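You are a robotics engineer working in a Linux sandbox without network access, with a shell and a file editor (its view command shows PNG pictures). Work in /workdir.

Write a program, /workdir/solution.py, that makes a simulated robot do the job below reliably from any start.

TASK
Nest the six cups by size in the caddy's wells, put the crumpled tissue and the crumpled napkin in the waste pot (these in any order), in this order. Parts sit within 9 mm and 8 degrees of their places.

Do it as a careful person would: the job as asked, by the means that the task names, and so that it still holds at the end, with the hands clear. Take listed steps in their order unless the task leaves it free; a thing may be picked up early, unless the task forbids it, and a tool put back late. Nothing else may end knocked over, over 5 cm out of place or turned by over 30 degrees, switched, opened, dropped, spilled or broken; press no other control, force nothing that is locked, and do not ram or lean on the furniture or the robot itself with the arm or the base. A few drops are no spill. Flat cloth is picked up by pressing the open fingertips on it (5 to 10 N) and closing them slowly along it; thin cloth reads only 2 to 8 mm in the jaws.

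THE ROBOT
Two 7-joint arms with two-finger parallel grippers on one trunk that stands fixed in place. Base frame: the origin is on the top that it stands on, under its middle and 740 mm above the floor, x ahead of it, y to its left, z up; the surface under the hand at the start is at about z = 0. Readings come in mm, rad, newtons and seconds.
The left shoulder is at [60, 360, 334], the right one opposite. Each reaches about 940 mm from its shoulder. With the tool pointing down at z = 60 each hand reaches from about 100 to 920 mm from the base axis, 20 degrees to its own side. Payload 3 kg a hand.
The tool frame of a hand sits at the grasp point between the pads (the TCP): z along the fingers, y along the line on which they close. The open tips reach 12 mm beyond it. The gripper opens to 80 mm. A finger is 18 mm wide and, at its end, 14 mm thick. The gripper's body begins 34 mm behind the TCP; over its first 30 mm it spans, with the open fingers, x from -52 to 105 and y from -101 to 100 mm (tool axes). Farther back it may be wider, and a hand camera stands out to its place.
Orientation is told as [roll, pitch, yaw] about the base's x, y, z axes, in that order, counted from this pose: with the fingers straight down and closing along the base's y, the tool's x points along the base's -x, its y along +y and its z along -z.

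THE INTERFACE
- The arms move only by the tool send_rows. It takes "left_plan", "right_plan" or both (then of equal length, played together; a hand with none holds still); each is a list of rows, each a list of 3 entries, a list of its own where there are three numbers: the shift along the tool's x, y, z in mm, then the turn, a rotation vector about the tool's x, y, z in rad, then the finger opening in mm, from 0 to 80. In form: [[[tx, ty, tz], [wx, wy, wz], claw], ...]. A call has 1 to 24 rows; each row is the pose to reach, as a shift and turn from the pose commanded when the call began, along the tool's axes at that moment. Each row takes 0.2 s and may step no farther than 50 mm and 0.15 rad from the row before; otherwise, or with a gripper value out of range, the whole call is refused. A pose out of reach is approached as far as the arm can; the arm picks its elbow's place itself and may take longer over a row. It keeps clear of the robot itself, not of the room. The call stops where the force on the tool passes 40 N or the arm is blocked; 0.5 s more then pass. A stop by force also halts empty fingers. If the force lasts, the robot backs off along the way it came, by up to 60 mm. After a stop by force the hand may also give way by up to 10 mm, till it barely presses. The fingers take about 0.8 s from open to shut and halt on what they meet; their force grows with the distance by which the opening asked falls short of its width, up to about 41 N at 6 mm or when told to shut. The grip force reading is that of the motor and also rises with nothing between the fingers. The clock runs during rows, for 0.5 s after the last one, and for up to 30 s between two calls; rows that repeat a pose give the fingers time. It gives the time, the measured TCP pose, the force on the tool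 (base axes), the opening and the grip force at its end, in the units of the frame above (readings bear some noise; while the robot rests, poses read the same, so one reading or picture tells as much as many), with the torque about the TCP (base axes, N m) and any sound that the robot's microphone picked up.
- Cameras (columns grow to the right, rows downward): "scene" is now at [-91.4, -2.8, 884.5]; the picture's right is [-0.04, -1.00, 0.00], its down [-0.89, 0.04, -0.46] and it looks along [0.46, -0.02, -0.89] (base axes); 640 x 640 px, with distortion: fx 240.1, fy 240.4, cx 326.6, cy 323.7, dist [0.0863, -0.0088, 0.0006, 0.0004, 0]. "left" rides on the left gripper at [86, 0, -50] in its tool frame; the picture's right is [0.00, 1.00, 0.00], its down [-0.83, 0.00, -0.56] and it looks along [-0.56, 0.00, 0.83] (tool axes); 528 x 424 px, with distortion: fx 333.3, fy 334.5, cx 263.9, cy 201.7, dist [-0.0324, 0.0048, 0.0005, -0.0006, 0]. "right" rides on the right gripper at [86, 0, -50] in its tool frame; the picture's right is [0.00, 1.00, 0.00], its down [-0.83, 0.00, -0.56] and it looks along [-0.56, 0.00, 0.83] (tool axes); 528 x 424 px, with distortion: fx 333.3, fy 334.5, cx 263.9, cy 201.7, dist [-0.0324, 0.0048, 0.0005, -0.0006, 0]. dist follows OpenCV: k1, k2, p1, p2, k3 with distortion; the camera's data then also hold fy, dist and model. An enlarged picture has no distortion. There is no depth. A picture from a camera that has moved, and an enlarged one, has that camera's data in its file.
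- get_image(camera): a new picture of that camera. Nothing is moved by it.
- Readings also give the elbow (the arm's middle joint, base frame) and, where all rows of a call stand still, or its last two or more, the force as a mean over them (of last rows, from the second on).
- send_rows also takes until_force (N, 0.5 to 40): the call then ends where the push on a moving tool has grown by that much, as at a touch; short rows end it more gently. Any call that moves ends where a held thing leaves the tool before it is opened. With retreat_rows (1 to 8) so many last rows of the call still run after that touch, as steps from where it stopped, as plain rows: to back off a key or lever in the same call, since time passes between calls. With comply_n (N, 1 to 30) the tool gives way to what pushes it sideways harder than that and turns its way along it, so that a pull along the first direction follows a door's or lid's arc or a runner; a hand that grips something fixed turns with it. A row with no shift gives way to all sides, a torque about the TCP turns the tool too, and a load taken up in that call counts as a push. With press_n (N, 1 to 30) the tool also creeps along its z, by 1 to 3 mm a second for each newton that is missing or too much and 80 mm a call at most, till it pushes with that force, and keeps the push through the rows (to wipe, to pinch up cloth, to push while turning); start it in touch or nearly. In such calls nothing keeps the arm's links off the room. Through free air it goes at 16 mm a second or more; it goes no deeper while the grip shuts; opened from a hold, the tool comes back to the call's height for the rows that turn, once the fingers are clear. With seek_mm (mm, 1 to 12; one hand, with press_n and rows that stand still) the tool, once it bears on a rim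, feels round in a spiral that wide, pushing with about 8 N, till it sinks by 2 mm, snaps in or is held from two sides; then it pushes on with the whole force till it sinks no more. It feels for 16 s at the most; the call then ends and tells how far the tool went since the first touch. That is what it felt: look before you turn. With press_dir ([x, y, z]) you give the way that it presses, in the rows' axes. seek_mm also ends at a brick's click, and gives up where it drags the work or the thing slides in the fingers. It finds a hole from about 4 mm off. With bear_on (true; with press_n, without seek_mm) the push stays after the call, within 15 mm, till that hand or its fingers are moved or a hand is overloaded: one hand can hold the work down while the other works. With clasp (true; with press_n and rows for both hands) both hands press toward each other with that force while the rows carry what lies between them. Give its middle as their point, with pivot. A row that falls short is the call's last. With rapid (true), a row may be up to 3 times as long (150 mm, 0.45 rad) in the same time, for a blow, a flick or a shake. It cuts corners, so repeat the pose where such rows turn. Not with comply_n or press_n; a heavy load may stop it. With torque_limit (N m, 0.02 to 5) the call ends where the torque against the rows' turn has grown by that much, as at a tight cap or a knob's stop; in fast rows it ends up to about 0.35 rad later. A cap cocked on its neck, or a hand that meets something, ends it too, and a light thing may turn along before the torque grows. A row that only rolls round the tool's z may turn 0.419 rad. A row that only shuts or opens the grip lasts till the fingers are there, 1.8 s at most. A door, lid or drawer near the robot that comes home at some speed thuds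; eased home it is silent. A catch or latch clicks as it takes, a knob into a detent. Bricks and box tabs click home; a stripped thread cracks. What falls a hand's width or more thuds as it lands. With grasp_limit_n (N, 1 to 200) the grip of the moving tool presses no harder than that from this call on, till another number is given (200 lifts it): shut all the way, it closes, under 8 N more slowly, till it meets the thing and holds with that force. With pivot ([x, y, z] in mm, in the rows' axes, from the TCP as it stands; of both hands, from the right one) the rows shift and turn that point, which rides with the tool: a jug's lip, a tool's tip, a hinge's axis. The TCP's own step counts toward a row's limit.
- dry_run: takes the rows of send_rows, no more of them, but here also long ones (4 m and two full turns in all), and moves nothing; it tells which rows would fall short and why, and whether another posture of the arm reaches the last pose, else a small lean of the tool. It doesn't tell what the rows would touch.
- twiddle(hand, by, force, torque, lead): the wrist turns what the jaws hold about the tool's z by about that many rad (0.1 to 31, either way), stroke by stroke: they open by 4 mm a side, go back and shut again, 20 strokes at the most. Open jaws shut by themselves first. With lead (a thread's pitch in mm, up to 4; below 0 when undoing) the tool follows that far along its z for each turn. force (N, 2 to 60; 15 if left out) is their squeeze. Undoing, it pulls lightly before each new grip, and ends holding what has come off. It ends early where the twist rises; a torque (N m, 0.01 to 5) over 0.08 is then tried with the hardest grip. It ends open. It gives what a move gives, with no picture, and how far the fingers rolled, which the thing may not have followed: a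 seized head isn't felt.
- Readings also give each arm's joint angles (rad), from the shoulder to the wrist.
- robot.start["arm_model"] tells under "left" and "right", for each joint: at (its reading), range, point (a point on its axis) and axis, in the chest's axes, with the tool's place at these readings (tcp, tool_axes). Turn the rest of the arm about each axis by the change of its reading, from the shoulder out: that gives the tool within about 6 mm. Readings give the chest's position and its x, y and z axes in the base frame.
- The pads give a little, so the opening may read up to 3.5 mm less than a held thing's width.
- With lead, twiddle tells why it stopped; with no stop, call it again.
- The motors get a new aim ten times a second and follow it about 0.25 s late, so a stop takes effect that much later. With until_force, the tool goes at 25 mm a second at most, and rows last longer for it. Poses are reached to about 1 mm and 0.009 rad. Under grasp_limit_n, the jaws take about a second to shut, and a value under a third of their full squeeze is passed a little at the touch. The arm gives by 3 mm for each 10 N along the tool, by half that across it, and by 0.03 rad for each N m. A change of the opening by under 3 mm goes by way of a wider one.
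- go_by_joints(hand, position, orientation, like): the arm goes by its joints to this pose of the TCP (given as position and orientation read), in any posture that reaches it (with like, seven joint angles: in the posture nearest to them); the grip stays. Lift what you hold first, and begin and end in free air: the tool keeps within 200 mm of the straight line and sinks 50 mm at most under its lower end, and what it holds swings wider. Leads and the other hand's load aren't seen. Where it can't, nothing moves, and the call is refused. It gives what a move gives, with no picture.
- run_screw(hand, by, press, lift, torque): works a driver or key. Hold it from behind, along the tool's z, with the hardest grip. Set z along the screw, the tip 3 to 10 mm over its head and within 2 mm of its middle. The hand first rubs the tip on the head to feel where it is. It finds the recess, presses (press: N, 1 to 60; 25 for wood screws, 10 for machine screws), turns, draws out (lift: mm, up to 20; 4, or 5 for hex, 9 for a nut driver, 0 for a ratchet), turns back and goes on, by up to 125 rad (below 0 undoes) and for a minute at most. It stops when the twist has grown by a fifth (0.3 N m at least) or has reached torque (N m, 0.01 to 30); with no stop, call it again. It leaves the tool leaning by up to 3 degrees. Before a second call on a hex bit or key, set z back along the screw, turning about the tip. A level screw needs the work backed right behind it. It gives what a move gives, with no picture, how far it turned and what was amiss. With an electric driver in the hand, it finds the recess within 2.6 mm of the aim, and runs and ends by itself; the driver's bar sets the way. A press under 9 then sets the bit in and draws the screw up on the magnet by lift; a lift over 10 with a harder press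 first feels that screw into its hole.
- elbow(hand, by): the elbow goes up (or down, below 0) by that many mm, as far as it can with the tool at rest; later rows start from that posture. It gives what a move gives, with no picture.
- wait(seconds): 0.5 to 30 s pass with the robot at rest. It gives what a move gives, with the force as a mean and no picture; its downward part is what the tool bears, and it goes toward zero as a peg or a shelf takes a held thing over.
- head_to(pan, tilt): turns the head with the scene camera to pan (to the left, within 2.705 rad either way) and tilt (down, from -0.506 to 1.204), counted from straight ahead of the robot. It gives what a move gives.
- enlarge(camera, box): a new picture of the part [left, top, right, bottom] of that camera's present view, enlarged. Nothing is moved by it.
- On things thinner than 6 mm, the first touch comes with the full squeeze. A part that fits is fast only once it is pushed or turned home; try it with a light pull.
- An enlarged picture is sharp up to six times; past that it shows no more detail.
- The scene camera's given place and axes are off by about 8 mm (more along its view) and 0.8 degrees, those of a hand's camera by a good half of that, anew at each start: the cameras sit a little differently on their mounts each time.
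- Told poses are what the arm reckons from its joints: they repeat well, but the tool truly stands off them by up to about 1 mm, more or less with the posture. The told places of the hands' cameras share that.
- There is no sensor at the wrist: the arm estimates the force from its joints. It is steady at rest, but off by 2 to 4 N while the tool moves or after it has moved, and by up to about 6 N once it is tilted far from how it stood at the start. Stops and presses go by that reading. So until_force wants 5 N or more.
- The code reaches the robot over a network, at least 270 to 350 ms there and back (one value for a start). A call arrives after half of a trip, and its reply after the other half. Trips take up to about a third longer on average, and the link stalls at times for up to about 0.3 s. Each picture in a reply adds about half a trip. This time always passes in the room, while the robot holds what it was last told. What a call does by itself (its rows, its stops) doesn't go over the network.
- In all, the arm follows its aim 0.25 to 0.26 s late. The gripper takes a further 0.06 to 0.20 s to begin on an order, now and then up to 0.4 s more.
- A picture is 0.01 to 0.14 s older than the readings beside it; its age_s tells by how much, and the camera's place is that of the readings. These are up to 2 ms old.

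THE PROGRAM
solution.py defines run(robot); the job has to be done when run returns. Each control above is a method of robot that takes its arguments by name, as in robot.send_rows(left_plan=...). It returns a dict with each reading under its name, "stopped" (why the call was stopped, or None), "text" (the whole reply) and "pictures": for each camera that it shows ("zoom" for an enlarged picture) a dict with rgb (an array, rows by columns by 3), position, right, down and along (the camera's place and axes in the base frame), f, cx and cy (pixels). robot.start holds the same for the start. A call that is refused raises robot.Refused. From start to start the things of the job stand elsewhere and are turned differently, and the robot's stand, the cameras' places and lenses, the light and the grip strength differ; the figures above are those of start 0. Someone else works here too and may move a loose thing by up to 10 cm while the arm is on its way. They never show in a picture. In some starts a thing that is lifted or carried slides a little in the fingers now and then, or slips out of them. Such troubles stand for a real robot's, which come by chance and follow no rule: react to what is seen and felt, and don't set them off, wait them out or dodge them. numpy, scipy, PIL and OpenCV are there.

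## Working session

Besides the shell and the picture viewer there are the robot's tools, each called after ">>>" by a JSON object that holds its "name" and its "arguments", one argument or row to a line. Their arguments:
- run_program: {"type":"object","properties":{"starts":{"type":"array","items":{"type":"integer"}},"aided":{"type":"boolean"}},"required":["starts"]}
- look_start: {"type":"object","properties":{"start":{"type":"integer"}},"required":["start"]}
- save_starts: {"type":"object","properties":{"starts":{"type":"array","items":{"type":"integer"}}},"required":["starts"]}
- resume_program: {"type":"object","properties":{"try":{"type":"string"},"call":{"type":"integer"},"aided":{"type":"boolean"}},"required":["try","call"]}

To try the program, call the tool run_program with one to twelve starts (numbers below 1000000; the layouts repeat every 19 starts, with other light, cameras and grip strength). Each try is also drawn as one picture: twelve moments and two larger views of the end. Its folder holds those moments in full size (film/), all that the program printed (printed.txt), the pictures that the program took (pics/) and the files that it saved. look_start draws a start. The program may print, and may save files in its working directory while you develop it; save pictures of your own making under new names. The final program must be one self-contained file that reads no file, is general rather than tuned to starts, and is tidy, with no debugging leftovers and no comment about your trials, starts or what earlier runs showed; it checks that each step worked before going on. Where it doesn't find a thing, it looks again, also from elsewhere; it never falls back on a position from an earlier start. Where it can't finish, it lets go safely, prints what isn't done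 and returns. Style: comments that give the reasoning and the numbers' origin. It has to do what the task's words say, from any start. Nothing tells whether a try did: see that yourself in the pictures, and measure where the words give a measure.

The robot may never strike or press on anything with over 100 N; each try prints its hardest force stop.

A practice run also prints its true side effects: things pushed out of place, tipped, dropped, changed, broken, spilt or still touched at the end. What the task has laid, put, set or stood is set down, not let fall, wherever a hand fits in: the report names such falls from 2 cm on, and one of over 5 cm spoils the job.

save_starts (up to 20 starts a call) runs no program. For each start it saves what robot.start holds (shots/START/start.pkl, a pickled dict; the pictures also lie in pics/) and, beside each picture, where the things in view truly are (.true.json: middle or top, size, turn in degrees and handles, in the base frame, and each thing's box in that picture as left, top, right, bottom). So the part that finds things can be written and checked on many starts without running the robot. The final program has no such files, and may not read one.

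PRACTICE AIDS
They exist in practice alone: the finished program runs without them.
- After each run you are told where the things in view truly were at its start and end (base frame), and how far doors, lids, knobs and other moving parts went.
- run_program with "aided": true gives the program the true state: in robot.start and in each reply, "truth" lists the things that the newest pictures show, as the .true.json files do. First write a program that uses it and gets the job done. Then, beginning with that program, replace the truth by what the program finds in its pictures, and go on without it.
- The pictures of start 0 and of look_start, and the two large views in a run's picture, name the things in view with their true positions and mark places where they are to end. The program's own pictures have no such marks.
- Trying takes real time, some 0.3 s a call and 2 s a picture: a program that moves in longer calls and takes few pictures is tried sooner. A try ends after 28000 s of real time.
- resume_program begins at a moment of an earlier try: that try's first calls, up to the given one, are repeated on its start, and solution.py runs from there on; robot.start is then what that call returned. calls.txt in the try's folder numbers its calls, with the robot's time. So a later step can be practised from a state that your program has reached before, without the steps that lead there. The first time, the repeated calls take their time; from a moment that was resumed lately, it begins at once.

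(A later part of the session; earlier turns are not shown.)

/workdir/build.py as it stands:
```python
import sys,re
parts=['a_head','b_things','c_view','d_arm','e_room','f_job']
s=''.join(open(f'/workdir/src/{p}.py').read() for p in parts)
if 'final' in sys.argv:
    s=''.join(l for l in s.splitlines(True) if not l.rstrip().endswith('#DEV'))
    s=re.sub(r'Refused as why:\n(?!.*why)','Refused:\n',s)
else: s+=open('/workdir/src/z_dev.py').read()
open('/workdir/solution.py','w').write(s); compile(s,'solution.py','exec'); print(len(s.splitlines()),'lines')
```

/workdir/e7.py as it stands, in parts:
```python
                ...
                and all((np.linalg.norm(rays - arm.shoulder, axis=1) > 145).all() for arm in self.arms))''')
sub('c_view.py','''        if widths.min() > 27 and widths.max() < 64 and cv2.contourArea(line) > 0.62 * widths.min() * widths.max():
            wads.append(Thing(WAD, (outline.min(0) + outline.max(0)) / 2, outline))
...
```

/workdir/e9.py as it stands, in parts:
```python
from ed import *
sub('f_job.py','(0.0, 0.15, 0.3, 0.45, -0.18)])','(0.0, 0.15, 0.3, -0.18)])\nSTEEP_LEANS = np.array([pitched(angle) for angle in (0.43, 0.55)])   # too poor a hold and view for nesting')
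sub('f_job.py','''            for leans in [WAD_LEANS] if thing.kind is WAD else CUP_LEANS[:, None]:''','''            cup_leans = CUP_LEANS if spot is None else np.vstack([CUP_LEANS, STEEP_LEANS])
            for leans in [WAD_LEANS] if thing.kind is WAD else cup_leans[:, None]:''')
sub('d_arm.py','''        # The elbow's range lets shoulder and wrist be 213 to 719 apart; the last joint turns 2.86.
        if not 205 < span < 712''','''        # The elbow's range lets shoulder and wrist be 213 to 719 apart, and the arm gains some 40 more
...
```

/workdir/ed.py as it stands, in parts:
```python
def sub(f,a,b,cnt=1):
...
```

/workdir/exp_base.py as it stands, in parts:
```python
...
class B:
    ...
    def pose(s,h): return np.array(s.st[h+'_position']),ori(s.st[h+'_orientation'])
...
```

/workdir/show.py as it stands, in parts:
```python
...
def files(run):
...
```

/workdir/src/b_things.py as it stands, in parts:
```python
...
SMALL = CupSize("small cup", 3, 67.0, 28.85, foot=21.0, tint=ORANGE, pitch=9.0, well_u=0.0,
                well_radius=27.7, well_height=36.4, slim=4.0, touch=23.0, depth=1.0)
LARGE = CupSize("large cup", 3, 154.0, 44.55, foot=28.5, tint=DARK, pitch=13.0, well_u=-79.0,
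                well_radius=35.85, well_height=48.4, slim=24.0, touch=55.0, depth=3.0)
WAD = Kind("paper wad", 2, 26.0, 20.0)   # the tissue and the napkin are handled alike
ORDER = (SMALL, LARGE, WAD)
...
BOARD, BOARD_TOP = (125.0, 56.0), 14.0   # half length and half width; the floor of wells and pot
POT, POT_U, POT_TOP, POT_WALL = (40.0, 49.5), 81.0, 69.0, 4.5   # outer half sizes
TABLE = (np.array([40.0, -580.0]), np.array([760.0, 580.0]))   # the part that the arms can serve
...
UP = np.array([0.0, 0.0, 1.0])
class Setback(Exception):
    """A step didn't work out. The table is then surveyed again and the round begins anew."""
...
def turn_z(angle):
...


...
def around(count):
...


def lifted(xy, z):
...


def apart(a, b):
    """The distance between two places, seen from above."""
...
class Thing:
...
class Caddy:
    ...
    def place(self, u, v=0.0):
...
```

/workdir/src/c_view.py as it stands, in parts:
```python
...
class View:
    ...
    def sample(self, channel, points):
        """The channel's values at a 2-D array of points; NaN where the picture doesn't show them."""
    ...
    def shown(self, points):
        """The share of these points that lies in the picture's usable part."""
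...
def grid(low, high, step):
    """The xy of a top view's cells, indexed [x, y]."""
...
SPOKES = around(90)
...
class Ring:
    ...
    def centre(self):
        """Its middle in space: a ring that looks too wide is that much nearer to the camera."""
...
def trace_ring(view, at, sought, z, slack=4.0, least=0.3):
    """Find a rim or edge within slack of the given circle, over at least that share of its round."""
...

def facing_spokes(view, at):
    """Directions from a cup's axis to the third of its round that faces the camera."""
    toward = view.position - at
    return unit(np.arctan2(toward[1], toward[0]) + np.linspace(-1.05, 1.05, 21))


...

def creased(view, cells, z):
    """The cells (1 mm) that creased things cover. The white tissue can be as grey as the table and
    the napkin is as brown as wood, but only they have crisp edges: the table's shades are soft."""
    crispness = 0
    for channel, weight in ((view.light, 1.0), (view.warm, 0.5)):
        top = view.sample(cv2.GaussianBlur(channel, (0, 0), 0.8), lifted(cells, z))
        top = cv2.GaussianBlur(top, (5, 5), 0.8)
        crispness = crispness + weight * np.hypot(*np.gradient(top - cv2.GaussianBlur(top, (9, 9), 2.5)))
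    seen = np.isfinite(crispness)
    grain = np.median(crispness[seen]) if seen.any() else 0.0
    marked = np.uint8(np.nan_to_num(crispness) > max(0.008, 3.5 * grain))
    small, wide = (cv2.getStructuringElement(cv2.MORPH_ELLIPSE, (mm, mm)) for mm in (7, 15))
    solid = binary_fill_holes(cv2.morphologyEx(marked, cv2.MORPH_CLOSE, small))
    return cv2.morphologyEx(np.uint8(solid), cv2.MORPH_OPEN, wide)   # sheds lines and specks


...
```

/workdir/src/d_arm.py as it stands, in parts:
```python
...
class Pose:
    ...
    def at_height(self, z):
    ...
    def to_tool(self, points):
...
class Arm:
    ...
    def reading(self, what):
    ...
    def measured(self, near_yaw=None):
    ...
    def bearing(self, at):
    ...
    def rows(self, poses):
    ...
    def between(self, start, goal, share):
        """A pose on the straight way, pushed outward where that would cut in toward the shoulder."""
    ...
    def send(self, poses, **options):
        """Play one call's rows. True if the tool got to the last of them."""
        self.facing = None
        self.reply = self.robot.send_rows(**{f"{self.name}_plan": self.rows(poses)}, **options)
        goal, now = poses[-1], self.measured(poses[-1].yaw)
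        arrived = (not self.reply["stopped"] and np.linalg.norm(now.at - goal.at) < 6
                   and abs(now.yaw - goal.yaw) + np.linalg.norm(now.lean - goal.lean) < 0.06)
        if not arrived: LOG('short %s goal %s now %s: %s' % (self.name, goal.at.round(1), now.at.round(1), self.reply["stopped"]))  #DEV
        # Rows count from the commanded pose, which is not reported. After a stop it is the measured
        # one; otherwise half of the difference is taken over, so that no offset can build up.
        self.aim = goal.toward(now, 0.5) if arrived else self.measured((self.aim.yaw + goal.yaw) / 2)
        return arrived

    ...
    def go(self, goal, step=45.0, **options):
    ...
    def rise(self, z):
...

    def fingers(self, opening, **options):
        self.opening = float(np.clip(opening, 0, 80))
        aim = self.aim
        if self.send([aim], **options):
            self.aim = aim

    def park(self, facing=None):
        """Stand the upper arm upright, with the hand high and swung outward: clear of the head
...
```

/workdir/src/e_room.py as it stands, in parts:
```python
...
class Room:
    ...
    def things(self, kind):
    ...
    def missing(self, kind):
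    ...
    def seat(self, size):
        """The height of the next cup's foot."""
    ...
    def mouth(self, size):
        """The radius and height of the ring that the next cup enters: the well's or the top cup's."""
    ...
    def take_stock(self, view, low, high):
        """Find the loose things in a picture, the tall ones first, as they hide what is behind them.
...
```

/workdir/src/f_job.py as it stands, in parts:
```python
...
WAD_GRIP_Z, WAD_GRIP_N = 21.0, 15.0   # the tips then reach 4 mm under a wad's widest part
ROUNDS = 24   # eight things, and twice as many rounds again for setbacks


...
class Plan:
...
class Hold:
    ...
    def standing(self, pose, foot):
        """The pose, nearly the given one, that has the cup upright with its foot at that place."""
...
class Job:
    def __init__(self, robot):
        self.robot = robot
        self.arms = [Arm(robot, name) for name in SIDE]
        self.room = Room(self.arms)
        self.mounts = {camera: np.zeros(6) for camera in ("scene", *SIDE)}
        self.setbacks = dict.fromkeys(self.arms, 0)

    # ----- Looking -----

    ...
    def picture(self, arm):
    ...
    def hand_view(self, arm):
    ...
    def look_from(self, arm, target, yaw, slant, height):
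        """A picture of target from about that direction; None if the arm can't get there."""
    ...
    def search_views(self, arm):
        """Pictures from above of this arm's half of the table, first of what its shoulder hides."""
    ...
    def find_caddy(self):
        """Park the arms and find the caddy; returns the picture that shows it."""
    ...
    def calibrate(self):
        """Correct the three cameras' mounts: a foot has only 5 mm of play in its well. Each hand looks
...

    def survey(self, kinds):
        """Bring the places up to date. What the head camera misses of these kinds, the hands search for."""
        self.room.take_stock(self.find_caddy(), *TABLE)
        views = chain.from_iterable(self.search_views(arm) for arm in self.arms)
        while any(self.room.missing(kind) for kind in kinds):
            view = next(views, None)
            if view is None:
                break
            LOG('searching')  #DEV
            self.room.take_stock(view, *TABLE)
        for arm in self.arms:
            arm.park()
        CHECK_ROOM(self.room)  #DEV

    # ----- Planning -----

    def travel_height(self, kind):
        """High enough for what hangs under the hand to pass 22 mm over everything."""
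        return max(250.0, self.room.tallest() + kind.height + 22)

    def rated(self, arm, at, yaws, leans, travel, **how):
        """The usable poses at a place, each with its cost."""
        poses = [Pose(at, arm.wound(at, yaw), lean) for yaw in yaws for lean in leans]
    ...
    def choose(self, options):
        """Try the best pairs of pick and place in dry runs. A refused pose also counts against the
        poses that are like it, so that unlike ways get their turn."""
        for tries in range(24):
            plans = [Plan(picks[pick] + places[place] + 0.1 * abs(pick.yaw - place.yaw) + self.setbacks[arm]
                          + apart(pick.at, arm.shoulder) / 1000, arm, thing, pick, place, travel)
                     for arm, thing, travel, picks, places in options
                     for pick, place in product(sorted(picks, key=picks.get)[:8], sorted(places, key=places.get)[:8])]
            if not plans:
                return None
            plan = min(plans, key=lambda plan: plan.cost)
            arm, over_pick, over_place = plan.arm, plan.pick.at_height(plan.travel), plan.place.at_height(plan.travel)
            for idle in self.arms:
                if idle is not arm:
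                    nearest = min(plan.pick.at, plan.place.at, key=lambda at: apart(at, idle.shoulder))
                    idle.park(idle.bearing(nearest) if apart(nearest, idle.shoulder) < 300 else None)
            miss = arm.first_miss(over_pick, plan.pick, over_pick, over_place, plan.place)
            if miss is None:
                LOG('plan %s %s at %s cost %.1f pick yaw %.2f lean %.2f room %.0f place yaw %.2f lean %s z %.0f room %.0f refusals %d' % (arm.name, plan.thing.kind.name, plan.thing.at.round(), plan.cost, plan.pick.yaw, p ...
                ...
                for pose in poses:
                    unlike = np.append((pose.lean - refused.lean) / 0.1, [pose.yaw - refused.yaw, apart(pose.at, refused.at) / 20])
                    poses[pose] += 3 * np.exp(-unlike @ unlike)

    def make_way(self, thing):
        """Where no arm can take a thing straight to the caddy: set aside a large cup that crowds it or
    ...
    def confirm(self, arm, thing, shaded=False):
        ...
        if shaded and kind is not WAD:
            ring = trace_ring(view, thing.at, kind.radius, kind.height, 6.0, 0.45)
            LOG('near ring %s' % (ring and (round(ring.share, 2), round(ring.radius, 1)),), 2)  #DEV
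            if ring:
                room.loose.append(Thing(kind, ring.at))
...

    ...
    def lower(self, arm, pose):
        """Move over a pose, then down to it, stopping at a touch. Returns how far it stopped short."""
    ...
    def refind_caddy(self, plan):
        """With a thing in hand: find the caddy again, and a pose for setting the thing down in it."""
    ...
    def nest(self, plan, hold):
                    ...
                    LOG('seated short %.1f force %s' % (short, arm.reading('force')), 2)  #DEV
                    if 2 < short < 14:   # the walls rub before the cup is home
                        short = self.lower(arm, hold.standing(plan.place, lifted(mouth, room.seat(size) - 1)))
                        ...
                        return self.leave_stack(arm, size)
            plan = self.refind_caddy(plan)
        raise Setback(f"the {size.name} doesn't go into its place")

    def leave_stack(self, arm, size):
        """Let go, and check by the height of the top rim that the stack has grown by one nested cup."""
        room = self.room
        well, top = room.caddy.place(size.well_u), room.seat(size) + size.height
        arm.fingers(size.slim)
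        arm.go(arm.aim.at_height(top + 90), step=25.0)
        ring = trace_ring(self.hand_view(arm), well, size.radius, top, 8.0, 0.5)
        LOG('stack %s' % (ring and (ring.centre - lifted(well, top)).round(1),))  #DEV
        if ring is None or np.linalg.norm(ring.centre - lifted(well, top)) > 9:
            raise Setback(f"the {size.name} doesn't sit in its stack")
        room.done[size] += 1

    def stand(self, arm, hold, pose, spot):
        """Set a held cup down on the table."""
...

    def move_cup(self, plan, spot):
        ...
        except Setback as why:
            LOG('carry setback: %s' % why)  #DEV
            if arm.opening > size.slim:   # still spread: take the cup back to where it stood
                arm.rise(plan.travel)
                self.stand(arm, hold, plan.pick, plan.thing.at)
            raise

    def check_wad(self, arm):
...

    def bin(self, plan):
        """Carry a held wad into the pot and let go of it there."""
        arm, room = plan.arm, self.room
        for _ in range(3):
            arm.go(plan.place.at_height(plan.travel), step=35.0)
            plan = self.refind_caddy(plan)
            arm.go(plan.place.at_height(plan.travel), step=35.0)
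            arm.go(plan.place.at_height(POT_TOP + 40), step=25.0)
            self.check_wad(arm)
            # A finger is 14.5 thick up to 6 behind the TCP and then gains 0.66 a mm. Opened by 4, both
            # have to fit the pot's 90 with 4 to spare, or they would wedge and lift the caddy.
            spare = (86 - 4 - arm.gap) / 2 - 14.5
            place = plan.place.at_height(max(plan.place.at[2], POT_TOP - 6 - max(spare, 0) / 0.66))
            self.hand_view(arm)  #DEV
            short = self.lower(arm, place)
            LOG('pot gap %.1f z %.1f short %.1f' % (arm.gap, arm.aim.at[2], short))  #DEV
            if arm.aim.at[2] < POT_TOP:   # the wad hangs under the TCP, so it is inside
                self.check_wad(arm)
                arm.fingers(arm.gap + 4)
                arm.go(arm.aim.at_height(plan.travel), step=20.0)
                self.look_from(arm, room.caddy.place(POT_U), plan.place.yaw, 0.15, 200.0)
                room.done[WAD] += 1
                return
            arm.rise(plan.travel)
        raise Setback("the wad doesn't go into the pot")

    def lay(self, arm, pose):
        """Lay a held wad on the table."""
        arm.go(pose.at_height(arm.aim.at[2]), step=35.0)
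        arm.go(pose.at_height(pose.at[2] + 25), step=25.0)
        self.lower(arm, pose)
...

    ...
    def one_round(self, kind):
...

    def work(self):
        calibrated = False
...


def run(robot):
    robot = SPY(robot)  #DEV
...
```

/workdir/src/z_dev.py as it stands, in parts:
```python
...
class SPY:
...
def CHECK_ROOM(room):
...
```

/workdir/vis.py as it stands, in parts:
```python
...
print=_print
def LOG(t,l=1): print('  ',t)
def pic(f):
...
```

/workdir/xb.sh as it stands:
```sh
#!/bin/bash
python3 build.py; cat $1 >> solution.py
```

View /workdir/m.png

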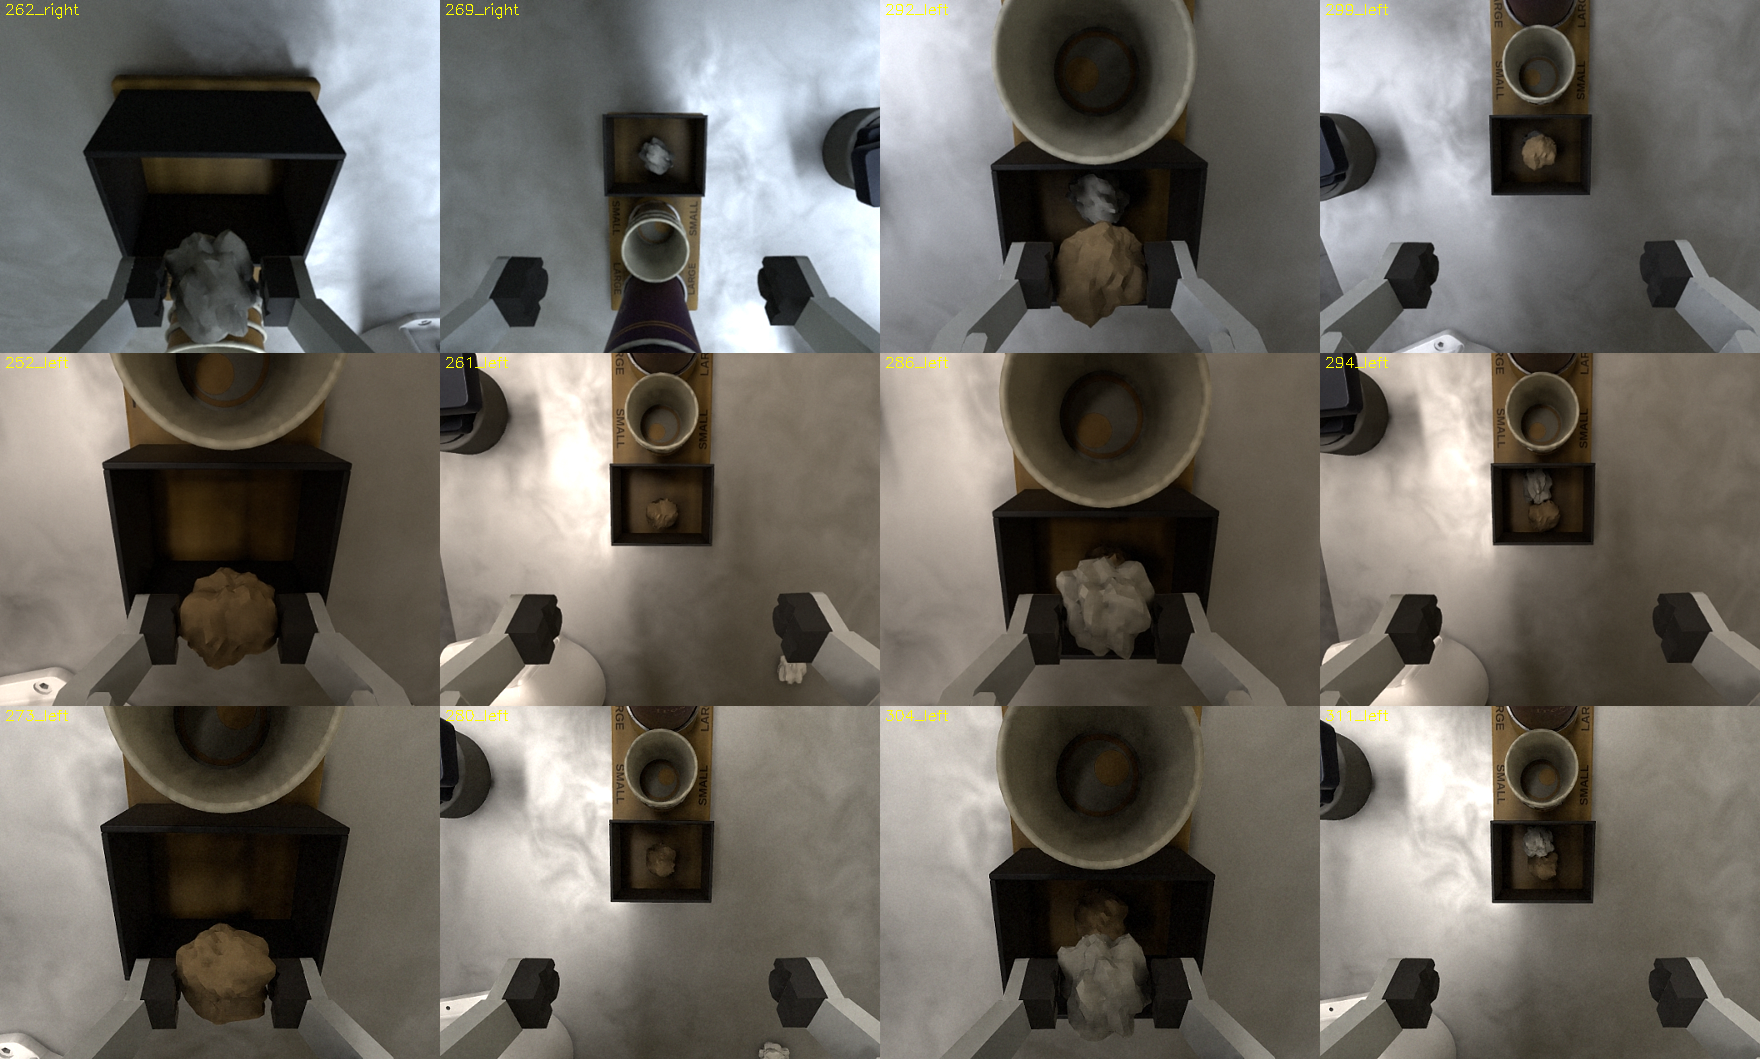

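```bash
cd /workdir && cat ed.py && python3 - <<'E'
from ed import *
# --- vision: pot checks, stack count
sub('c_view.py','def creased(view, cells, z):','''def pot_in_place(view, caddy):
    """From close over the pot: whether its two black end walls are where they should be."""
    inside, outside = (view.sample(view.light, np.array([
        [[*caddy.place(POT_U + u, side * (POT[1] + step)), POT_TOP] for u in np.linspace(-35, 35, 15)]
        for side in (-1, 1)])) for step in (-6, 4))
    contrast = (outside - inside)[np.isfinite(outside - inside)]   # about 1
    LOG('pot edge %d points, %s' % (len(contrast), np.percentile(contrast, [15, 50]).round(2) if len(contrast) else ''), 2)  #DEV
    return len(contrast) > 5 and np.percentile(contrast, 15) > 0.25


def pot_change(before, after, caddy):
    """The area of the pot's inside that differs between two pictures from the same place, in mm²."""
    local = grid(-np.array(POT) + 10, np.array(POT) - 10, 1.0)
    cells = lifted(caddy.place(POT_U) + local @ turn_z(caddy.yaw)[:2, :2].T, BOARD_TOP + WAD.height)
    changes = [cv2.GaussianBlur(after.sample(new, cells) - before.sample(old, cells), (0, 0), 1.5)
               for old, new in ((before.light, after.light), (before.warm, after.warm))]
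    LOG('pot change %s' % [int((np.hypot(*changes) > t).sum()) for t in (.1, .15, .2, .3)], 2)  #DEV
    return (np.hypot(*changes) > 0.15).sum()


def creased(view, cells, z):''')
sub('c_view.py','def facing_spokes(view, at):','''def count_stack(view, size, well):
    """How many cups are nested in a well, from the height of the top rim; None if that is unclear."""
    tops = BOARD_TOP + size.height + size.pitch * np.arange(size.count)
    rings = [trace_ring(view, well, size.radius, top, 8.0, 0.5) for top in tops]
    rings = [ring for ring in rings if ring and apart(ring.centre, well) < 9]
    if not rings:
        return 0 if trace_ring(view, well, size.well_radius, size.well_height, 6.0, 0.5) else None
    rim = min(rings, key=lambda ring: abs(ring.radius - size.radius)).centre
    over = rim[2] - tops - 2.5   # a cup may stick up to 5 mm short of its seat, but never goes below it
    LOG('stack off %s rim over %s' % ((rim[:2] - well).round(1), (rim[2] - tops).round(1)))  #DEV
    return 1 + int(abs(over).argmin()) if abs(over).min() < 6.5 else None


def facing_spokes(view, at):''')
# --- arm: refusals
sub('d_arm.py','''        self.reply = self.robot.send_rows(**{f"{self.name}_plan": self.rows(poses)}, **options)
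''','''        try:
            self.reply = self.robot.send_rows(**{f"{self.name}_plan": self.rows(poses)}, **options)
        except self.robot.Refused as refusal:
            raise Setback(f"a move of the {self.name} arm was refused ({refusal})")
''')
sub('d_arm.py','''    def fingers(self, opening, **options):''','''    def press(self, force):
        """Push straight down for 2 s from where the tool touches."""
        self.send([self.aim] * 10, press_n=force, press_dir=self.aim.to_tool(self.aim.at - UP).tolist())
        self.aim = self.measured()

    def fingers(self, opening, **options):''')
# --- job
between('f_job.py','''        """Try the best pairs of pick''','''            plans = [Plan(''','''        """Try the best pairs of pick and place in dry runs. A refused pose also counts against that
        arm's other poses there, most against the like ones, so that unlike ways get their turn."""
        for tries in range(DRY_RUNS):
''')
sub('f_job.py','''                    unlike = np.append((pose.lean - refused.lean) / 0.1, [pose.yaw - refused.yaw, apart(pose.at, refused.at) / 20])
                    poses[pose] += 3 * np.exp(-unlike @ unlike)
''','''                    unlike = np.append((pose.lean - refused.lean) / 0.1, pose.yaw - refused.yaw)
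                    poses[pose] += (0.8 + 3 * np.exp(-unlike @ unlike)) * (apart(pose.at, refused.at) < 25)
''')
sub('f_job.py','''ROUNDS = 24   # eight things, and twice as many rounds again for setbacks
''','''SEATING_N = 30.0   # brings a cup that sticks to within 2 mm of its seat
DRY_RUNS = 24   # for one plan
ROUNDS, PATIENCE = 30, 6   # rounds in all, and failed ones in a row, before giving up
''')
sub('f_job.py','''            ring = trace_ring(view, thing.at, kind.radius, kind.height, 6.0, 0.45)
            LOG('near ring %s' % (ring and (round(ring.share, 2), round(ring.radius, 1)),), 2)  #DEV
''','''            shown = view.shown(lifted(thing.at + kind.radius * SPOKES, kind.height))
            ring = trace_ring(view, thing.at, kind.radius, kind.height, 6.0, max(0.2, 0.55 * shown))
            LOG('near ring %s of %.2f' % (ring and (round(ring.share, 2), round(ring.radius, 1)), shown), 2)  #DEV
''')
between('f_job.py','''                    if 2 < short < 14:''','''            plan = self.refind_caddy(plan)
        raise Setback(f"the {size.name} doesn't go''','''                    if 5 < short < 14:   # the walls rub before the cup is home
                        arm.press(SEATING_N)
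                        LOG('pressed to %.1f force %s' % (arm.aim.at[2] - hold.standing(plan.place, lifted(mouth, room.seat(size) - 1)).at[2], arm.reading('force')), 2)  #DEV
                    if short < 14:   # on the well's edge it would be 22, on a rim 57
                        return self.leave_stack(arm, size)
''')
between('f_job.py','''    def leave_stack(''','''    def stand(''','''    def leave_stack(self, arm, size):
        """Let go, and check that the stack has grown by one nested cup."""
        room = self.room
        arm.fingers(size.slim)
        arm.go(arm.aim.at_height(room.seat(size) + size.height + 90), step=25.0)
        if count_stack(self.hand_view(arm), size, room.caddy.place(size.well_u)) != room.done[size] + 1:
            raise Setback(f"the {size.name} isn't seen in its stack")
        room.done[size] += 1

''')
between('f_job.py','''    def survey(''','''    # ----- Planning''','''    def recount(self):
        """Count both stacks afresh from above: a cup that is missed may have dropped into its place."""
        room = self.room
        for size in (SMALL, LARGE):
            well = room.caddy.place(size.well_u)
            for arm in sorted(self.arms, key=lambda arm: abs(apart(well, arm.shoulder) - 450)):
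                view = self.look_from(arm, well, arm.bearing(well), 0.15, room.mouth(size)[1] + 100)
                count = view and count_stack(view, size, well)
                if count is not None:
                    LOG('recount %s %d' % (size.name, count))  #DEV
                    room.done[size] = count
                    break

    def survey(self, kinds):
        """Bring the places up to date. What the head camera misses of these kinds, the hands search for."""
        room = self.room
        room.take_stock(self.find_caddy(), *TABLE)
        if self.doubt:
            self.recount()
            self.doubt = False
            room.take_stock(self.find_caddy(), *TABLE)
        views = chain.from_iterable(self.search_views(arm) for arm in self.arms)
        while any(room.missing(kind) for kind in kinds):
            view = next(views, None)
            if view is None:
                self.doubt = True
                break
            LOG('searching')  #DEV
            room.take_stock(view, *TABLE)
        for arm in self.arms:
            arm.park()
        CHECK_ROOM(self.room)  #DEV

''')
sub('f_job.py','''        self.setbacks = dict.fromkeys(self.arms, 0)
''','''        self.setbacks = dict.fromkeys(self.arms, 0)
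        self.doubt = False   # whether the stacks have to be counted afresh
''')
sub('f_job.py','''            LOG('carry setback: %s' % why)  #DEV
            if arm.opening > size.slim:   # still spread: take the cup back to where it stood
''','''            LOG('carry setback: %s' % why)  #DEV
            self.doubt = True
            if arm.opening > size.slim:   # still spread: take the cup back to where it stood
''')
between('f_job.py','''    def bin(self''','''    def lay(self''','''    def bin(self, plan):
        """Carry a held wad into the pot, let go of it there, and see that it stays."""
        arm, room = plan.arm, self.room
        for _ in range(3):
            self.check_wad(arm)
            arm.go(plan.place.at_height(plan.travel), step=35.0)
            plan = self.refind_caddy(plan)
            over = plan.place.at_height(plan.travel)
            arm.go(over, step=35.0)
            self.check_wad(arm)
            before = self.picture(arm)
            arm.go(over.at_height(POT_TOP + 40), step=25.0)
            if not pot_in_place(self.hand_view(arm), room.caddy):
                arm.rise(plan.travel)
                continue
            # A finger is 14.5 thick up to 6 behind the TCP and then gains 0.66 a mm. Opened by 4, both
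            # have to fit the pot's 90 with 4 to spare, or they would wedge and lift the caddy.
            spare = (86 - 4 - arm.gap) / 2 - 14.5
            short = self.lower(arm, over.at_height(max(plan.place.at[2], POT_TOP - 6 - max(spare, 0) / 0.66)))
            LOG('pot gap %.1f z %.1f short %.1f' % (arm.gap, arm.aim.at[2], short))  #DEV
            if arm.aim.at[2] < POT_TOP:   # the wad hangs under the TCP, so it is inside
                arm.fingers(arm.gap + 4)
            arm.go(over, step=20.0)
            if pot_change(before, self.picture(arm), room.caddy) > 250:   # a wad covers 1000
                room.done[WAD] += 1
                return
            arm.fingers(0.0, grasp_limit_n=WAD_GRIP_N)   # it may have stuck between the fingers
        raise Setback("the wad doesn't go into the pot")

''')
between('f_job.py','''    def work(self''','''def run(''','''    def unfinished(self):
        return [kind for kind in ORDER if self.room.done[kind] < kind.count]

    def last_check(self):
        self.doubt = True
        self.survey(())

    def work(self):
        calibrated, failures = False, 0
        for _ in range(ROUNDS):
            try:
                if not calibrated:
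                    self.calibrate()
                    calibrated = True
                if not self.unfinished():
                    self.last_check()
                    if not self.unfinished():
                        break
                self.one_round(self.unfinished()[0])
                failures = 0
            except Setback as why:
                print(f"Setback: {why}.")
                failures += 1
                if failures == PATIENCE:
                    break
        for arm in self.arms:
            arm.park()
        for kind in self.unfinished():
            print(f"Not done: only {self.room.done[kind]} of the {kind.count} {kind.name}s are in the caddy.")
        if not self.unfinished():
            print("Done: the cups are nested in their wells and the wads lie in the pot.")


''')
E
python3 build.py
cat > t21.py <<'E'
from vis import *
import show,sys
for run in ('018_start0','018_start9','021_start17'):
    P=show.files('runs/'+run)
    for p in P.values():
        cad=[o for o in p['truth'] if 'caddy' in o['name']]
        if not cad: continue
        c=Caddy(np.array(cad[0]['centre'][:2]),np.radians(cad[0]['yaw']))
        if 'bin' in p['tags'] and 'refind_caddy' not in p['tags'] and 'look_from' not in p['tags']:
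            V=pic(p['file']); print(p['file'],pot_in_place(V,c),pot_in_place(V,Caddy(c.place(25),c.yaw)),pot_in_place(V,Caddy(c.place(-25),c.yaw)),pot_in_place(V,Caddy(c.place(0,10),c.yaw)))
        if 'leave_stack' in p['tags'] or ('bin' in p['tags'] and 'look_from' in p['tags']):
            V=pic(p['file']); print(p['file'],[count_stack(V,s,c.place(s.well_u)) for s in (SMALL,LARGE)],sorted(o['centre'][2] for o in p['truth'] if 'used' in o['name'] and apart(o['centre'],c.at)<90))
E
python3 t21.py
```

```text
def sub(f,a,b,cnt=1):
    f='/workdir/src/'+f; s=open(f).read(); assert a in s,(f,a); open(f,'w').write(s.replace(a,b,cnt))
def between(f,a,b,new):
    f='/workdir/src/'+f; s=open(f).read(); i=s.index(a); j=s.index(b,i); open(f,'w').write(s[:i]+new+s[j:])
1414 lines
   stack off [-1.4  2. ] rim over [  1.2  -7.8 -16.8]
runs/018_start0/pics/078_right.png [1, 0] [48.0]
   stack off [-1.8  2.1] rim over [11.5  2.5 -6.5]
runs/018_start0/pics/111_left.png [2, 0] [48.0, 60.0]
   stack off [-2.2  0.7] rim over [23.4 14.4  5.4]
runs/018_start0/pics/141_left.png [3, 0] [48.0, 59.0, 71.0]
   stack off [-0.9 -0.5] rim over [23.3 14.3  5.3]
   stack off [-0.7  1.8] rim over [  0.8 -12.2 -25.2]
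runs/018_start0/pics/170_right.png [3, 1] [48.0, 59.0, 71.0, 92.0]
   stack off [-1.3 -0.1] rim over [23.7 14.7  5.7]
   stack off [-0.   1.6] rim over [ 14.6   1.6 -11.4]
runs/018_start0/pics/199_right.png [3, 2] [48.0, 59.0, 71.0, 92.0, 105.0]
   stack off [-0.5  1.6] rim over [29.5 16.5  3.5]
runs/018_start0/pics/227_left.png [None, 3] [48.0, 59.0, 71.0, 92.0, 105.0, 122.0]
   pot edge 30 points, [1.64 2.07]
   pot edge 30 points, [0.05 1.75]
   pot edge 30 points, [1.17 1.71]
   pot edge 30 points, [-0.03  0.04]
runs/018_start0/pics/262_right.png True False True False
   stack off [1.2 5.9] rim over [  6.5  -2.5 -11.5]
runs/018_start0/pics/269_right.png [1, 0] [48.0, 59.0, 71.0, 92.0, 105.0, 122.0]
   pot edge 30 points, [-0.11  1.3 ]
   pot edge 30 points, [-0.39  0.06]
   pot edge 30 points, [0.06 1.35]
   pot edge 30 points, [-0.02  0.04]
runs/018_start0/pics/292_left.png False False False False
   stack off [-2.2  0.4] rim over [22.1 13.1  4.1]
runs/018_start0/pics/299_left.png [3, None] [48.0, 59.0, 71.0, 92.0, 105.0, 122.0]
   stack off [-0.2 -0.4] rim over [  0.  -9. -18.]
runs/018_start9/pics/079_left.png [1, 0] [48.0]
   stack off [-0.6  0.1] rim over [10.3  1.3 -7.7]
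runs/018_start9/pics/112_left.png [2, 0] [48.0, 59.0]
   stack off [-0.5 -1.4] rim over [20.5 11.5  2.5]
runs/018_start9/pics/143_left.png [3, 0] [48.0, 59.0, 68.0]
   stack off [-0.7 -0.2] rim over [19.7 10.7  1.7]
   stack off [-0.1  0.9] rim over [  0. -13. -26.]
runs/018_start9/pics/172_right.png [3, 1] [48.0, 59.0, 68.0, 92.0]
   stack off [-1.1 -0.5] rim over [19.9 10.9  1.9]
   stack off [0.1 1.3] rim over [ 13.7   0.7 -12.3]
runs/018_start9/pics/200_right.png [3, 2] [48.0, 59.0, 68.0, 92.0, 105.0]
   stack off [ 0.9 -0. ] rim over [26.8 13.8  0.8]
runs/018_start9/pics/228_left.png [None, 3] [48.0, 59.0, 68.0, 92.0, 105.0, 118.0]
   pot edge 30 points, [0.95 1.73]
   pot edge 30 points, [0.14 1.46]
   pot edge 30 points, [0.1  1.64]
   pot edge 30 points, [0.03 0.07]
runs/018_start9/pics/252_left.png True False False False
   stack off [-0.7 -1.1] rim over [20. 11.  2.]
runs/018_start9/pics/261_left.png [3, None] [48.0, 59.0, 68.0, 92.0, 105.0, 118.0]
   pot edge 30 points, [0.1  1.65]
   pot edge 30 points, [-0.05  0.22]
   pot edge 30 points, [0.11 1.65]
   pot edge 30 points, [0.02 0.07]
runs/018_start9/pics/286_left.png False False False False
   stack off [-0.8 -1.2] rim over [20. 11.  2.]
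runs/018_start9/pics/294_left.png [3, None] [48.0, 59.0, 68.0, 92.0, 105.0, 118.0]
   stack off [-0.1  0. ] rim over [  1.2  -7.8 -16.8]
runs/021_start17/pics/078_left.png [1, 0] [48.0]
   stack off [-1.7 -0.5] rim over [10.2  1.2 -7.8]
runs/021_start17/pics/122_left.png [2, 0] [48.0, 57.0]
   stack off [-2.1  0.4] rim over [19.2 10.2  1.2]
runs/021_start17/pics/155_left.png [3, 0] [48.0, 57.0, 66.0]
   stack off [-1.5 -0.6] rim over [18.  9.  0.]
   stack off [ 0.4 -0.1] rim over [  0.8 -12.2 -25.2]
runs/021_start17/pics/184_right.png [3, 1] [48.0, 57.0, 66.0, 92.0]
   stack off [-1.2 -0.6] rim over [18.  9.  0.]
   stack off [-6.3 -0.5] rim over [23.9 10.9 -2.1]
runs/021_start17/pics/215_right.png [3, 3] [48.0, 57.0, 66.0, 92.0, 108.0]
   stack off [-1.8 -0.5] rim over [20.2 11.2  2.2]
   stack off [-0.5 -0.9] rim over [32.8 19.8  6.8]
runs/021_start17/pics/249_right.png [3, 3] [48.0, 57.0, 66.0, 92.0, 108.0, 124.0]
   pot edge 30 points, [0.72 1.92]
   pot edge 30 points, [0.04 1.55]
   pot edge 30 points, [0.07 1.78]
   pot edge 30 points, [0.01 0.06]
runs/021_start17/pics/273_left.png True False False False
   stack off [-1.9 -0.2] rim over [20. 11.  2.]
runs/021_start17/pics/280_left.png [3, None] [48.0, 57.0, 66.0, 92.0, 108.0, 124.0]
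   pot edge 30 points, [0.08 1.72]
   pot edge 30 points, [-0.04  0.15]
   pot edge 30 points, [0.05 1.72]
   pot edge 30 points, [-0.02  0.09]
runs/021_start17/pics/304_left.png False False False False
   stack off [-2.  -0.1] rim over [20. 11.  2.]
runs/021_start17/pics/311_left.png [3, None] [48.0, 57.0, 66.0, 92.0, 108.0, 124.0]
```

```bash
cd /workdir && cat > t22.py <<'E'
from vis import *
import show,sys
for run in ('018_start0','018_start9','021_start17'):
    P=show.files('runs/'+run)
    for p in P.values():
        cad=[o for o in p['truth'] if 'caddy' in o['name']]
        if not cad: continue
        c=Caddy(np.array(cad[0]['centre'][:2]),np.radians(cad[0]['yaw']))
        if 'leave_stack' in p['tags'] or ('bin' in p['tags'] and 'look_from' in p['tags']):
            V=pic(p['file'])
            for size in (SMALL,LARGE):
                well=c.place(size.well_u); tops = BOARD_TOP + size.height + size.pitch * np.arange(size.count)
                rings = [trace_ring(V, well, size.radius, top, 8.0, 0.3) for top in tops]
                w=trace_ring(V, well, size.well_radius, size.well_height, 6.0, 0.3)
                n=len([o for o in p['truth'] if size.name[:5] in o['name'] and apart(o['centre'],well)<20])
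                print(p['file'][5:].replace('/pics',''),size.name[0],n,'vis %.2f'%V.shown(lifted(well+size.radius*SPOKES,tops[max(n-1,0)])),[r and '%.2f z%.0f o%.0f'%(r.share,r.centre[2]-tops[0],apart(r.centre,well)) for r in rings],w and round(w.share,2))
E
python3 t22.py
```

```text
018_start0/078_right.png s 1 vis 1.00 ['1.00 z1 o2', '1.00 z2 o2', None] 0.63
018_start0/078_right.png l 0 vis 0.40 [None, None, None] 0.72
018_start0/111_left.png s 2 vis 1.00 ['1.00 z9 o4', '0.99 z12 o3', '0.99 z12 o2'] 0.69
018_start0/111_left.png l 0 vis 0.54 [None, None, None] 0.91
018_start0/141_left.png s 3 vis 1.00 ['0.48 z10 o4', '1.00 z21 o2', '1.00 z23 o2'] 0.69
018_start0/141_left.png l 0 vis 0.60 [None, None, None] 0.74
018_start0/170_right.png s 3 vis 0.73 ['0.61 z17 o2', '0.68 z23 o1', '0.68 z23 o1'] None
018_start0/170_right.png l 1 vis 1.00 ['1.00 z1 o2', '0.33 z14 o12', None] 0.48
018_start0/199_right.png s 3 vis 0.48 ['0.50 z18 o1', '0.51 z22 o1', '0.50 z24 o1'] 0.37
018_start0/199_right.png l 2 vis 1.00 ['0.37 z7 o3', '0.93 z15 o2', '0.50 z22 o6'] 0.5
018_start0/227_left.png s 3 vis 1.00 [None, None, None] None
018_start0/227_left.png l 3 vis 1.00 ['0.33 z-8 o6', None, '1.00 z30 o2'] 0.51
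018_start0/269_right.png s 3 vis 1.00 ['0.54 z6 o6', '0.98 z23 o2', '1.00 z24 o2'] 0.59
018_start0/269_right.png l 3 vis 0.00 [None, None, None] 0.51
018_start0/299_left.png s 3 vis 1.00 ['0.99 z19 o2', '1.00 z21 o2', '1.00 z22 o2'] 0.39
018_start0/299_left.png l 3 vis 0.00 [None, None, None] 0.33
018_start9/079_left.png s 1 vis 1.00 ['0.96 z0 o0', '0.96 z2 o1', '0.42 z15 o9'] 0.6
018_start9/079_left.png l 0 vis 0.48 [None, None, None] 0.99
018_start9/112_left.png s 2 vis 1.00 ['0.99 z9 o1', '0.96 z10 o1', '0.90 z11 o0'] 0.54
018_start9/112_left.png l 0 vis 0.58 [None, None, None] 1.0
018_start9/143_left.png s 3 vis 1.00 ['0.47 z12 o5', '1.00 z20 o2', '1.00 z20 o1'] 0.67
018_start9/143_left.png l 0 vis 0.41 [None, None, None] 0.66
018_start9/172_right.png s 3 vis 1.00 ['0.96 z16 o1', '0.96 z19 o1', '0.96 z20 o1'] 0.39
018_start9/172_right.png l 1 vis 1.00 ['1.00 z0 o1', '0.32 z11 o11', None] 0.46
018_start9/200_right.png s 3 vis 1.00 ['0.91 z17 o1', '0.91 z20 o1', '0.92 z20 o1'] 0.33
018_start9/200_right.png l 2 vis 1.00 ['0.50 z7 o3', '0.98 z14 o1', '0.36 z24 o8'] 0.43
018_start9/228_left.png s 3 vis 1.00 [None, None, None] None
018_start9/228_left.png l 3 vis 1.00 ['0.32 z-7 o7', '0.59 z21 o5', '1.00 z27 o1'] 0.63
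018_start9/261_left.png s 3 vis 1.00 ['1.00 z18 o1', '1.00 z19 o1', '1.00 z20 o1'] 0.54
018_start9/261_left.png l 3 vis 0.00 [None, None, None] 0.31
018_start9/294_left.png s 3 vis 1.00 ['1.00 z19 o1', '1.00 z21 o2', '1.00 z20 o1'] 0.42
018_start9/294_left.png l 3 vis 0.00 [None, None, None] 0.32
021_start17/078_left.png s 1 vis 1.00 ['1.00 z1 o0', '1.00 z2 o0', '0.64 z17 o7'] 0.59
021_start17/078_left.png l 0 vis 0.43 [None, None, None] 0.5
021_start17/122_left.png s 2 vis 1.00 ['1.00 z9 o3', '0.99 z10 o2', '0.99 z11 o2'] 0.66
021_start17/122_left.png l 0 vis 0.52 [None, None, None] 1.0
021_start17/155_left.png s 3 vis 1.00 ['0.60 z9 o4', '1.00 z19 o2', '1.00 z19 o2'] 0.59
021_start17/155_left.png l 0 vis 0.53 [None, None, None] 0.51
021_start17/184_right.png s 3 vis 1.00 ['0.97 z17 o1', '0.98 z18 o2', '0.97 z18 o2'] 0.42
021_start17/184_right.png l 1 vis 1.00 ['1.00 z1 o0', None, None] 0.4
021_start17/215_right.png s 3 vis 1.00 ['0.89 z17 o1', '0.92 z17 o1', '0.90 z18 o1'] 0.32
021_start17/215_right.png l 2 vis 1.00 [None, '1.00 z17 o1', '0.50 z24 o6'] 0.47
021_start17/249_right.png s 3 vis 1.00 ['1.00 z20 o2', '1.00 z20 o2', '1.00 z20 o2'] 0.36
021_start17/249_right.png l 3 vis 1.00 ['0.38 z5 o6', '0.48 z21 o8', '0.97 z33 o1'] 0.47
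021_start17/280_left.png s 3 vis 1.00 ['1.00 z18 o2', '1.00 z19 o2', '1.00 z20 o2'] 0.54
021_start17/280_left.png l 3 vis 0.00 [None, None, None] 0.33
021_start17/311_left.png s 3 vis 1.00 ['1.00 z18 o2', '1.00 z19 o2', '1.00 z20 o2'] 0.47
021_start17/311_left.png l 3 vis 0.00 [None, None, None] 0.33
```

```bash
cd /workdir && python3 - <<'E'
from ed import *
between('c_view.py','def count_stack(','def facing_spokes(','''def count_stack(view, size, well):
    """How many cups are nested in a well, from the height of the top rim; 0 if none is seen.
    Seen from above, the top rim is whole, while the lower ones show by 0.65 at most."""
    tops = BOARD_TOP + size.height + size.pitch * np.arange(size.count)
    rings = [trace_ring(view, well, size.radius, top, 8.0, 0.75) for top in tops]
    rings = [ring for ring in rings if ring and apart(ring.centre, well) < 9]
    if not rings:
        return 0
    rim = min(rings, key=lambda ring: abs(ring.radius - size.radius)).centre
    over = rim[2] - tops - 2.5   # a cup may stick up to 5 mm short of its seat, but never goes below it
    LOG('stack off %s rim over %s' % ((rim[:2] - well).round(1), (rim[2] - tops).round(1)))  #DEV
    return 1 + int(abs(over).argmin()) if abs(over).min() < 6.5 else 0


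''')
between('f_job.py','    def recount(','    def survey(','''    def recount(self):
        """Count both stacks afresh from above: a cup that is missed may have dropped into its place."""
        room = self.room
        for size in (SMALL, LARGE):
            well = room.caddy.place(size.well_u)
            for arm in sorted(self.arms, key=lambda arm: abs(apart(well, arm.shoulder) - 450)):
                view = self.look_from(arm, well, arm.bearing(well), 0.15, room.mouth(size)[1] + 100)
                count = count_stack(view, size, well) if view else 0
                LOG('recount %s %d' % (size.name, count))  #DEV
                if count or (view and not room.done[size]):
                    room.done[size] = count
                    break
            else:
                raise Setback(f"the stack of {size.name}s is not to be seen")
        self.doubt = False

''')
sub('f_job.py','''            self.recount()
            self.doubt = False
''','''            self.recount()
''')
between('f_job.py','    def last_check(','def run(','''    def work(self):
        calibrated, checked, failures = False, False, 0
        for _ in range(ROUNDS):
            try:
                if not calibrated:
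                    self.calibrate()
                    calibrated = True
                if self.unfinished():
                    self.one_round(self.unfinished()[0])
                else:
                    self.find_caddy()
                    self.recount()
                    checked = not self.unfinished()
                failures = 0
            except Setback as why:
                print(f"Setback: {why}.")
                failures += 1
            if checked or failures == PATIENCE:
                break
        for arm in self.arms:
            arm.park()
        for kind in self.unfinished():
            print(f"Not done: only {self.room.done[kind]} of the {kind.count} {kind.name}s are in the caddy.")
        print("The job is done." if checked else "The job could not be finished and checked.")


''')
E
python3 build.py
cat > x1.py <<'E'

LAY = %s
def run(robot):
    import time
    robot = SPY(robot); job = Job(robot); room = job.room
    for arm in job.arms: arm.park()
    x0 = round(robot.start['truth'][0]['centre'][0]) if robot.start.get('truth') else 0
    first = [i for i, l in enumerate(LAY) if any(abs(o.get('centre', [0])[0] - l[0][1]) < 1 and abs(o['centre'][1] - l[0][2]) < 1 for o in robot.start['truth'] if 'caddy' in o['name'])][0]
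    for L in range(first, 19, 6):
        lay = LAY[L]; room.caddy = Caddy(np.array(lay[0][1:3]), np.radians(lay[0][3])); room.done = dict.fromkeys(ORDER, 0)
        room.loose = [Thing({'small': SMALL, 'large': LARGE}.get(n, WAD), np.array([x, y]), np.array([x, y]) + 19 * around(12)) for n, x, y, _ in lay if n not in ('caddy', 'waste')]
        LOG('LAYOUT %%d' %% L); t0 = time.time()
        for _ in range(12):
            if not job.unfinished(): break
            kind = job.unfinished()[0]; things = room.things(kind)
            plan = job.plan(things, job.arms)
            if plan is None:
                try: plan, spot = job.make_way(things[0])
                except Setback as why: LOG('FAIL %%s %%s' %% (why, things[0].at)); room.loose.remove(things[0]); room.done[kind] += 1; continue
                LOG('ASIDE to %%s' %% spot); plan.thing.outline = None if plan.thing.outline is None else plan.thing.outline + spot - plan.thing.at; plan.thing.at = spot
            else: room.loose.remove(plan.thing); room.done[kind] += 1
        LOG('took %%.0f s' %% (time.time() - t0))
E
python3 - <<'E'
import sys; sys.path.insert(0,'/workdir')
from src.lay import LAY
s=open('/workdir/x1.py').read()%(LAY,); open('/workdir/x_plan.py','w').write(s)
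E
./xb.sh x_plan.py
```

```text
1413 lines
1413 lines
```

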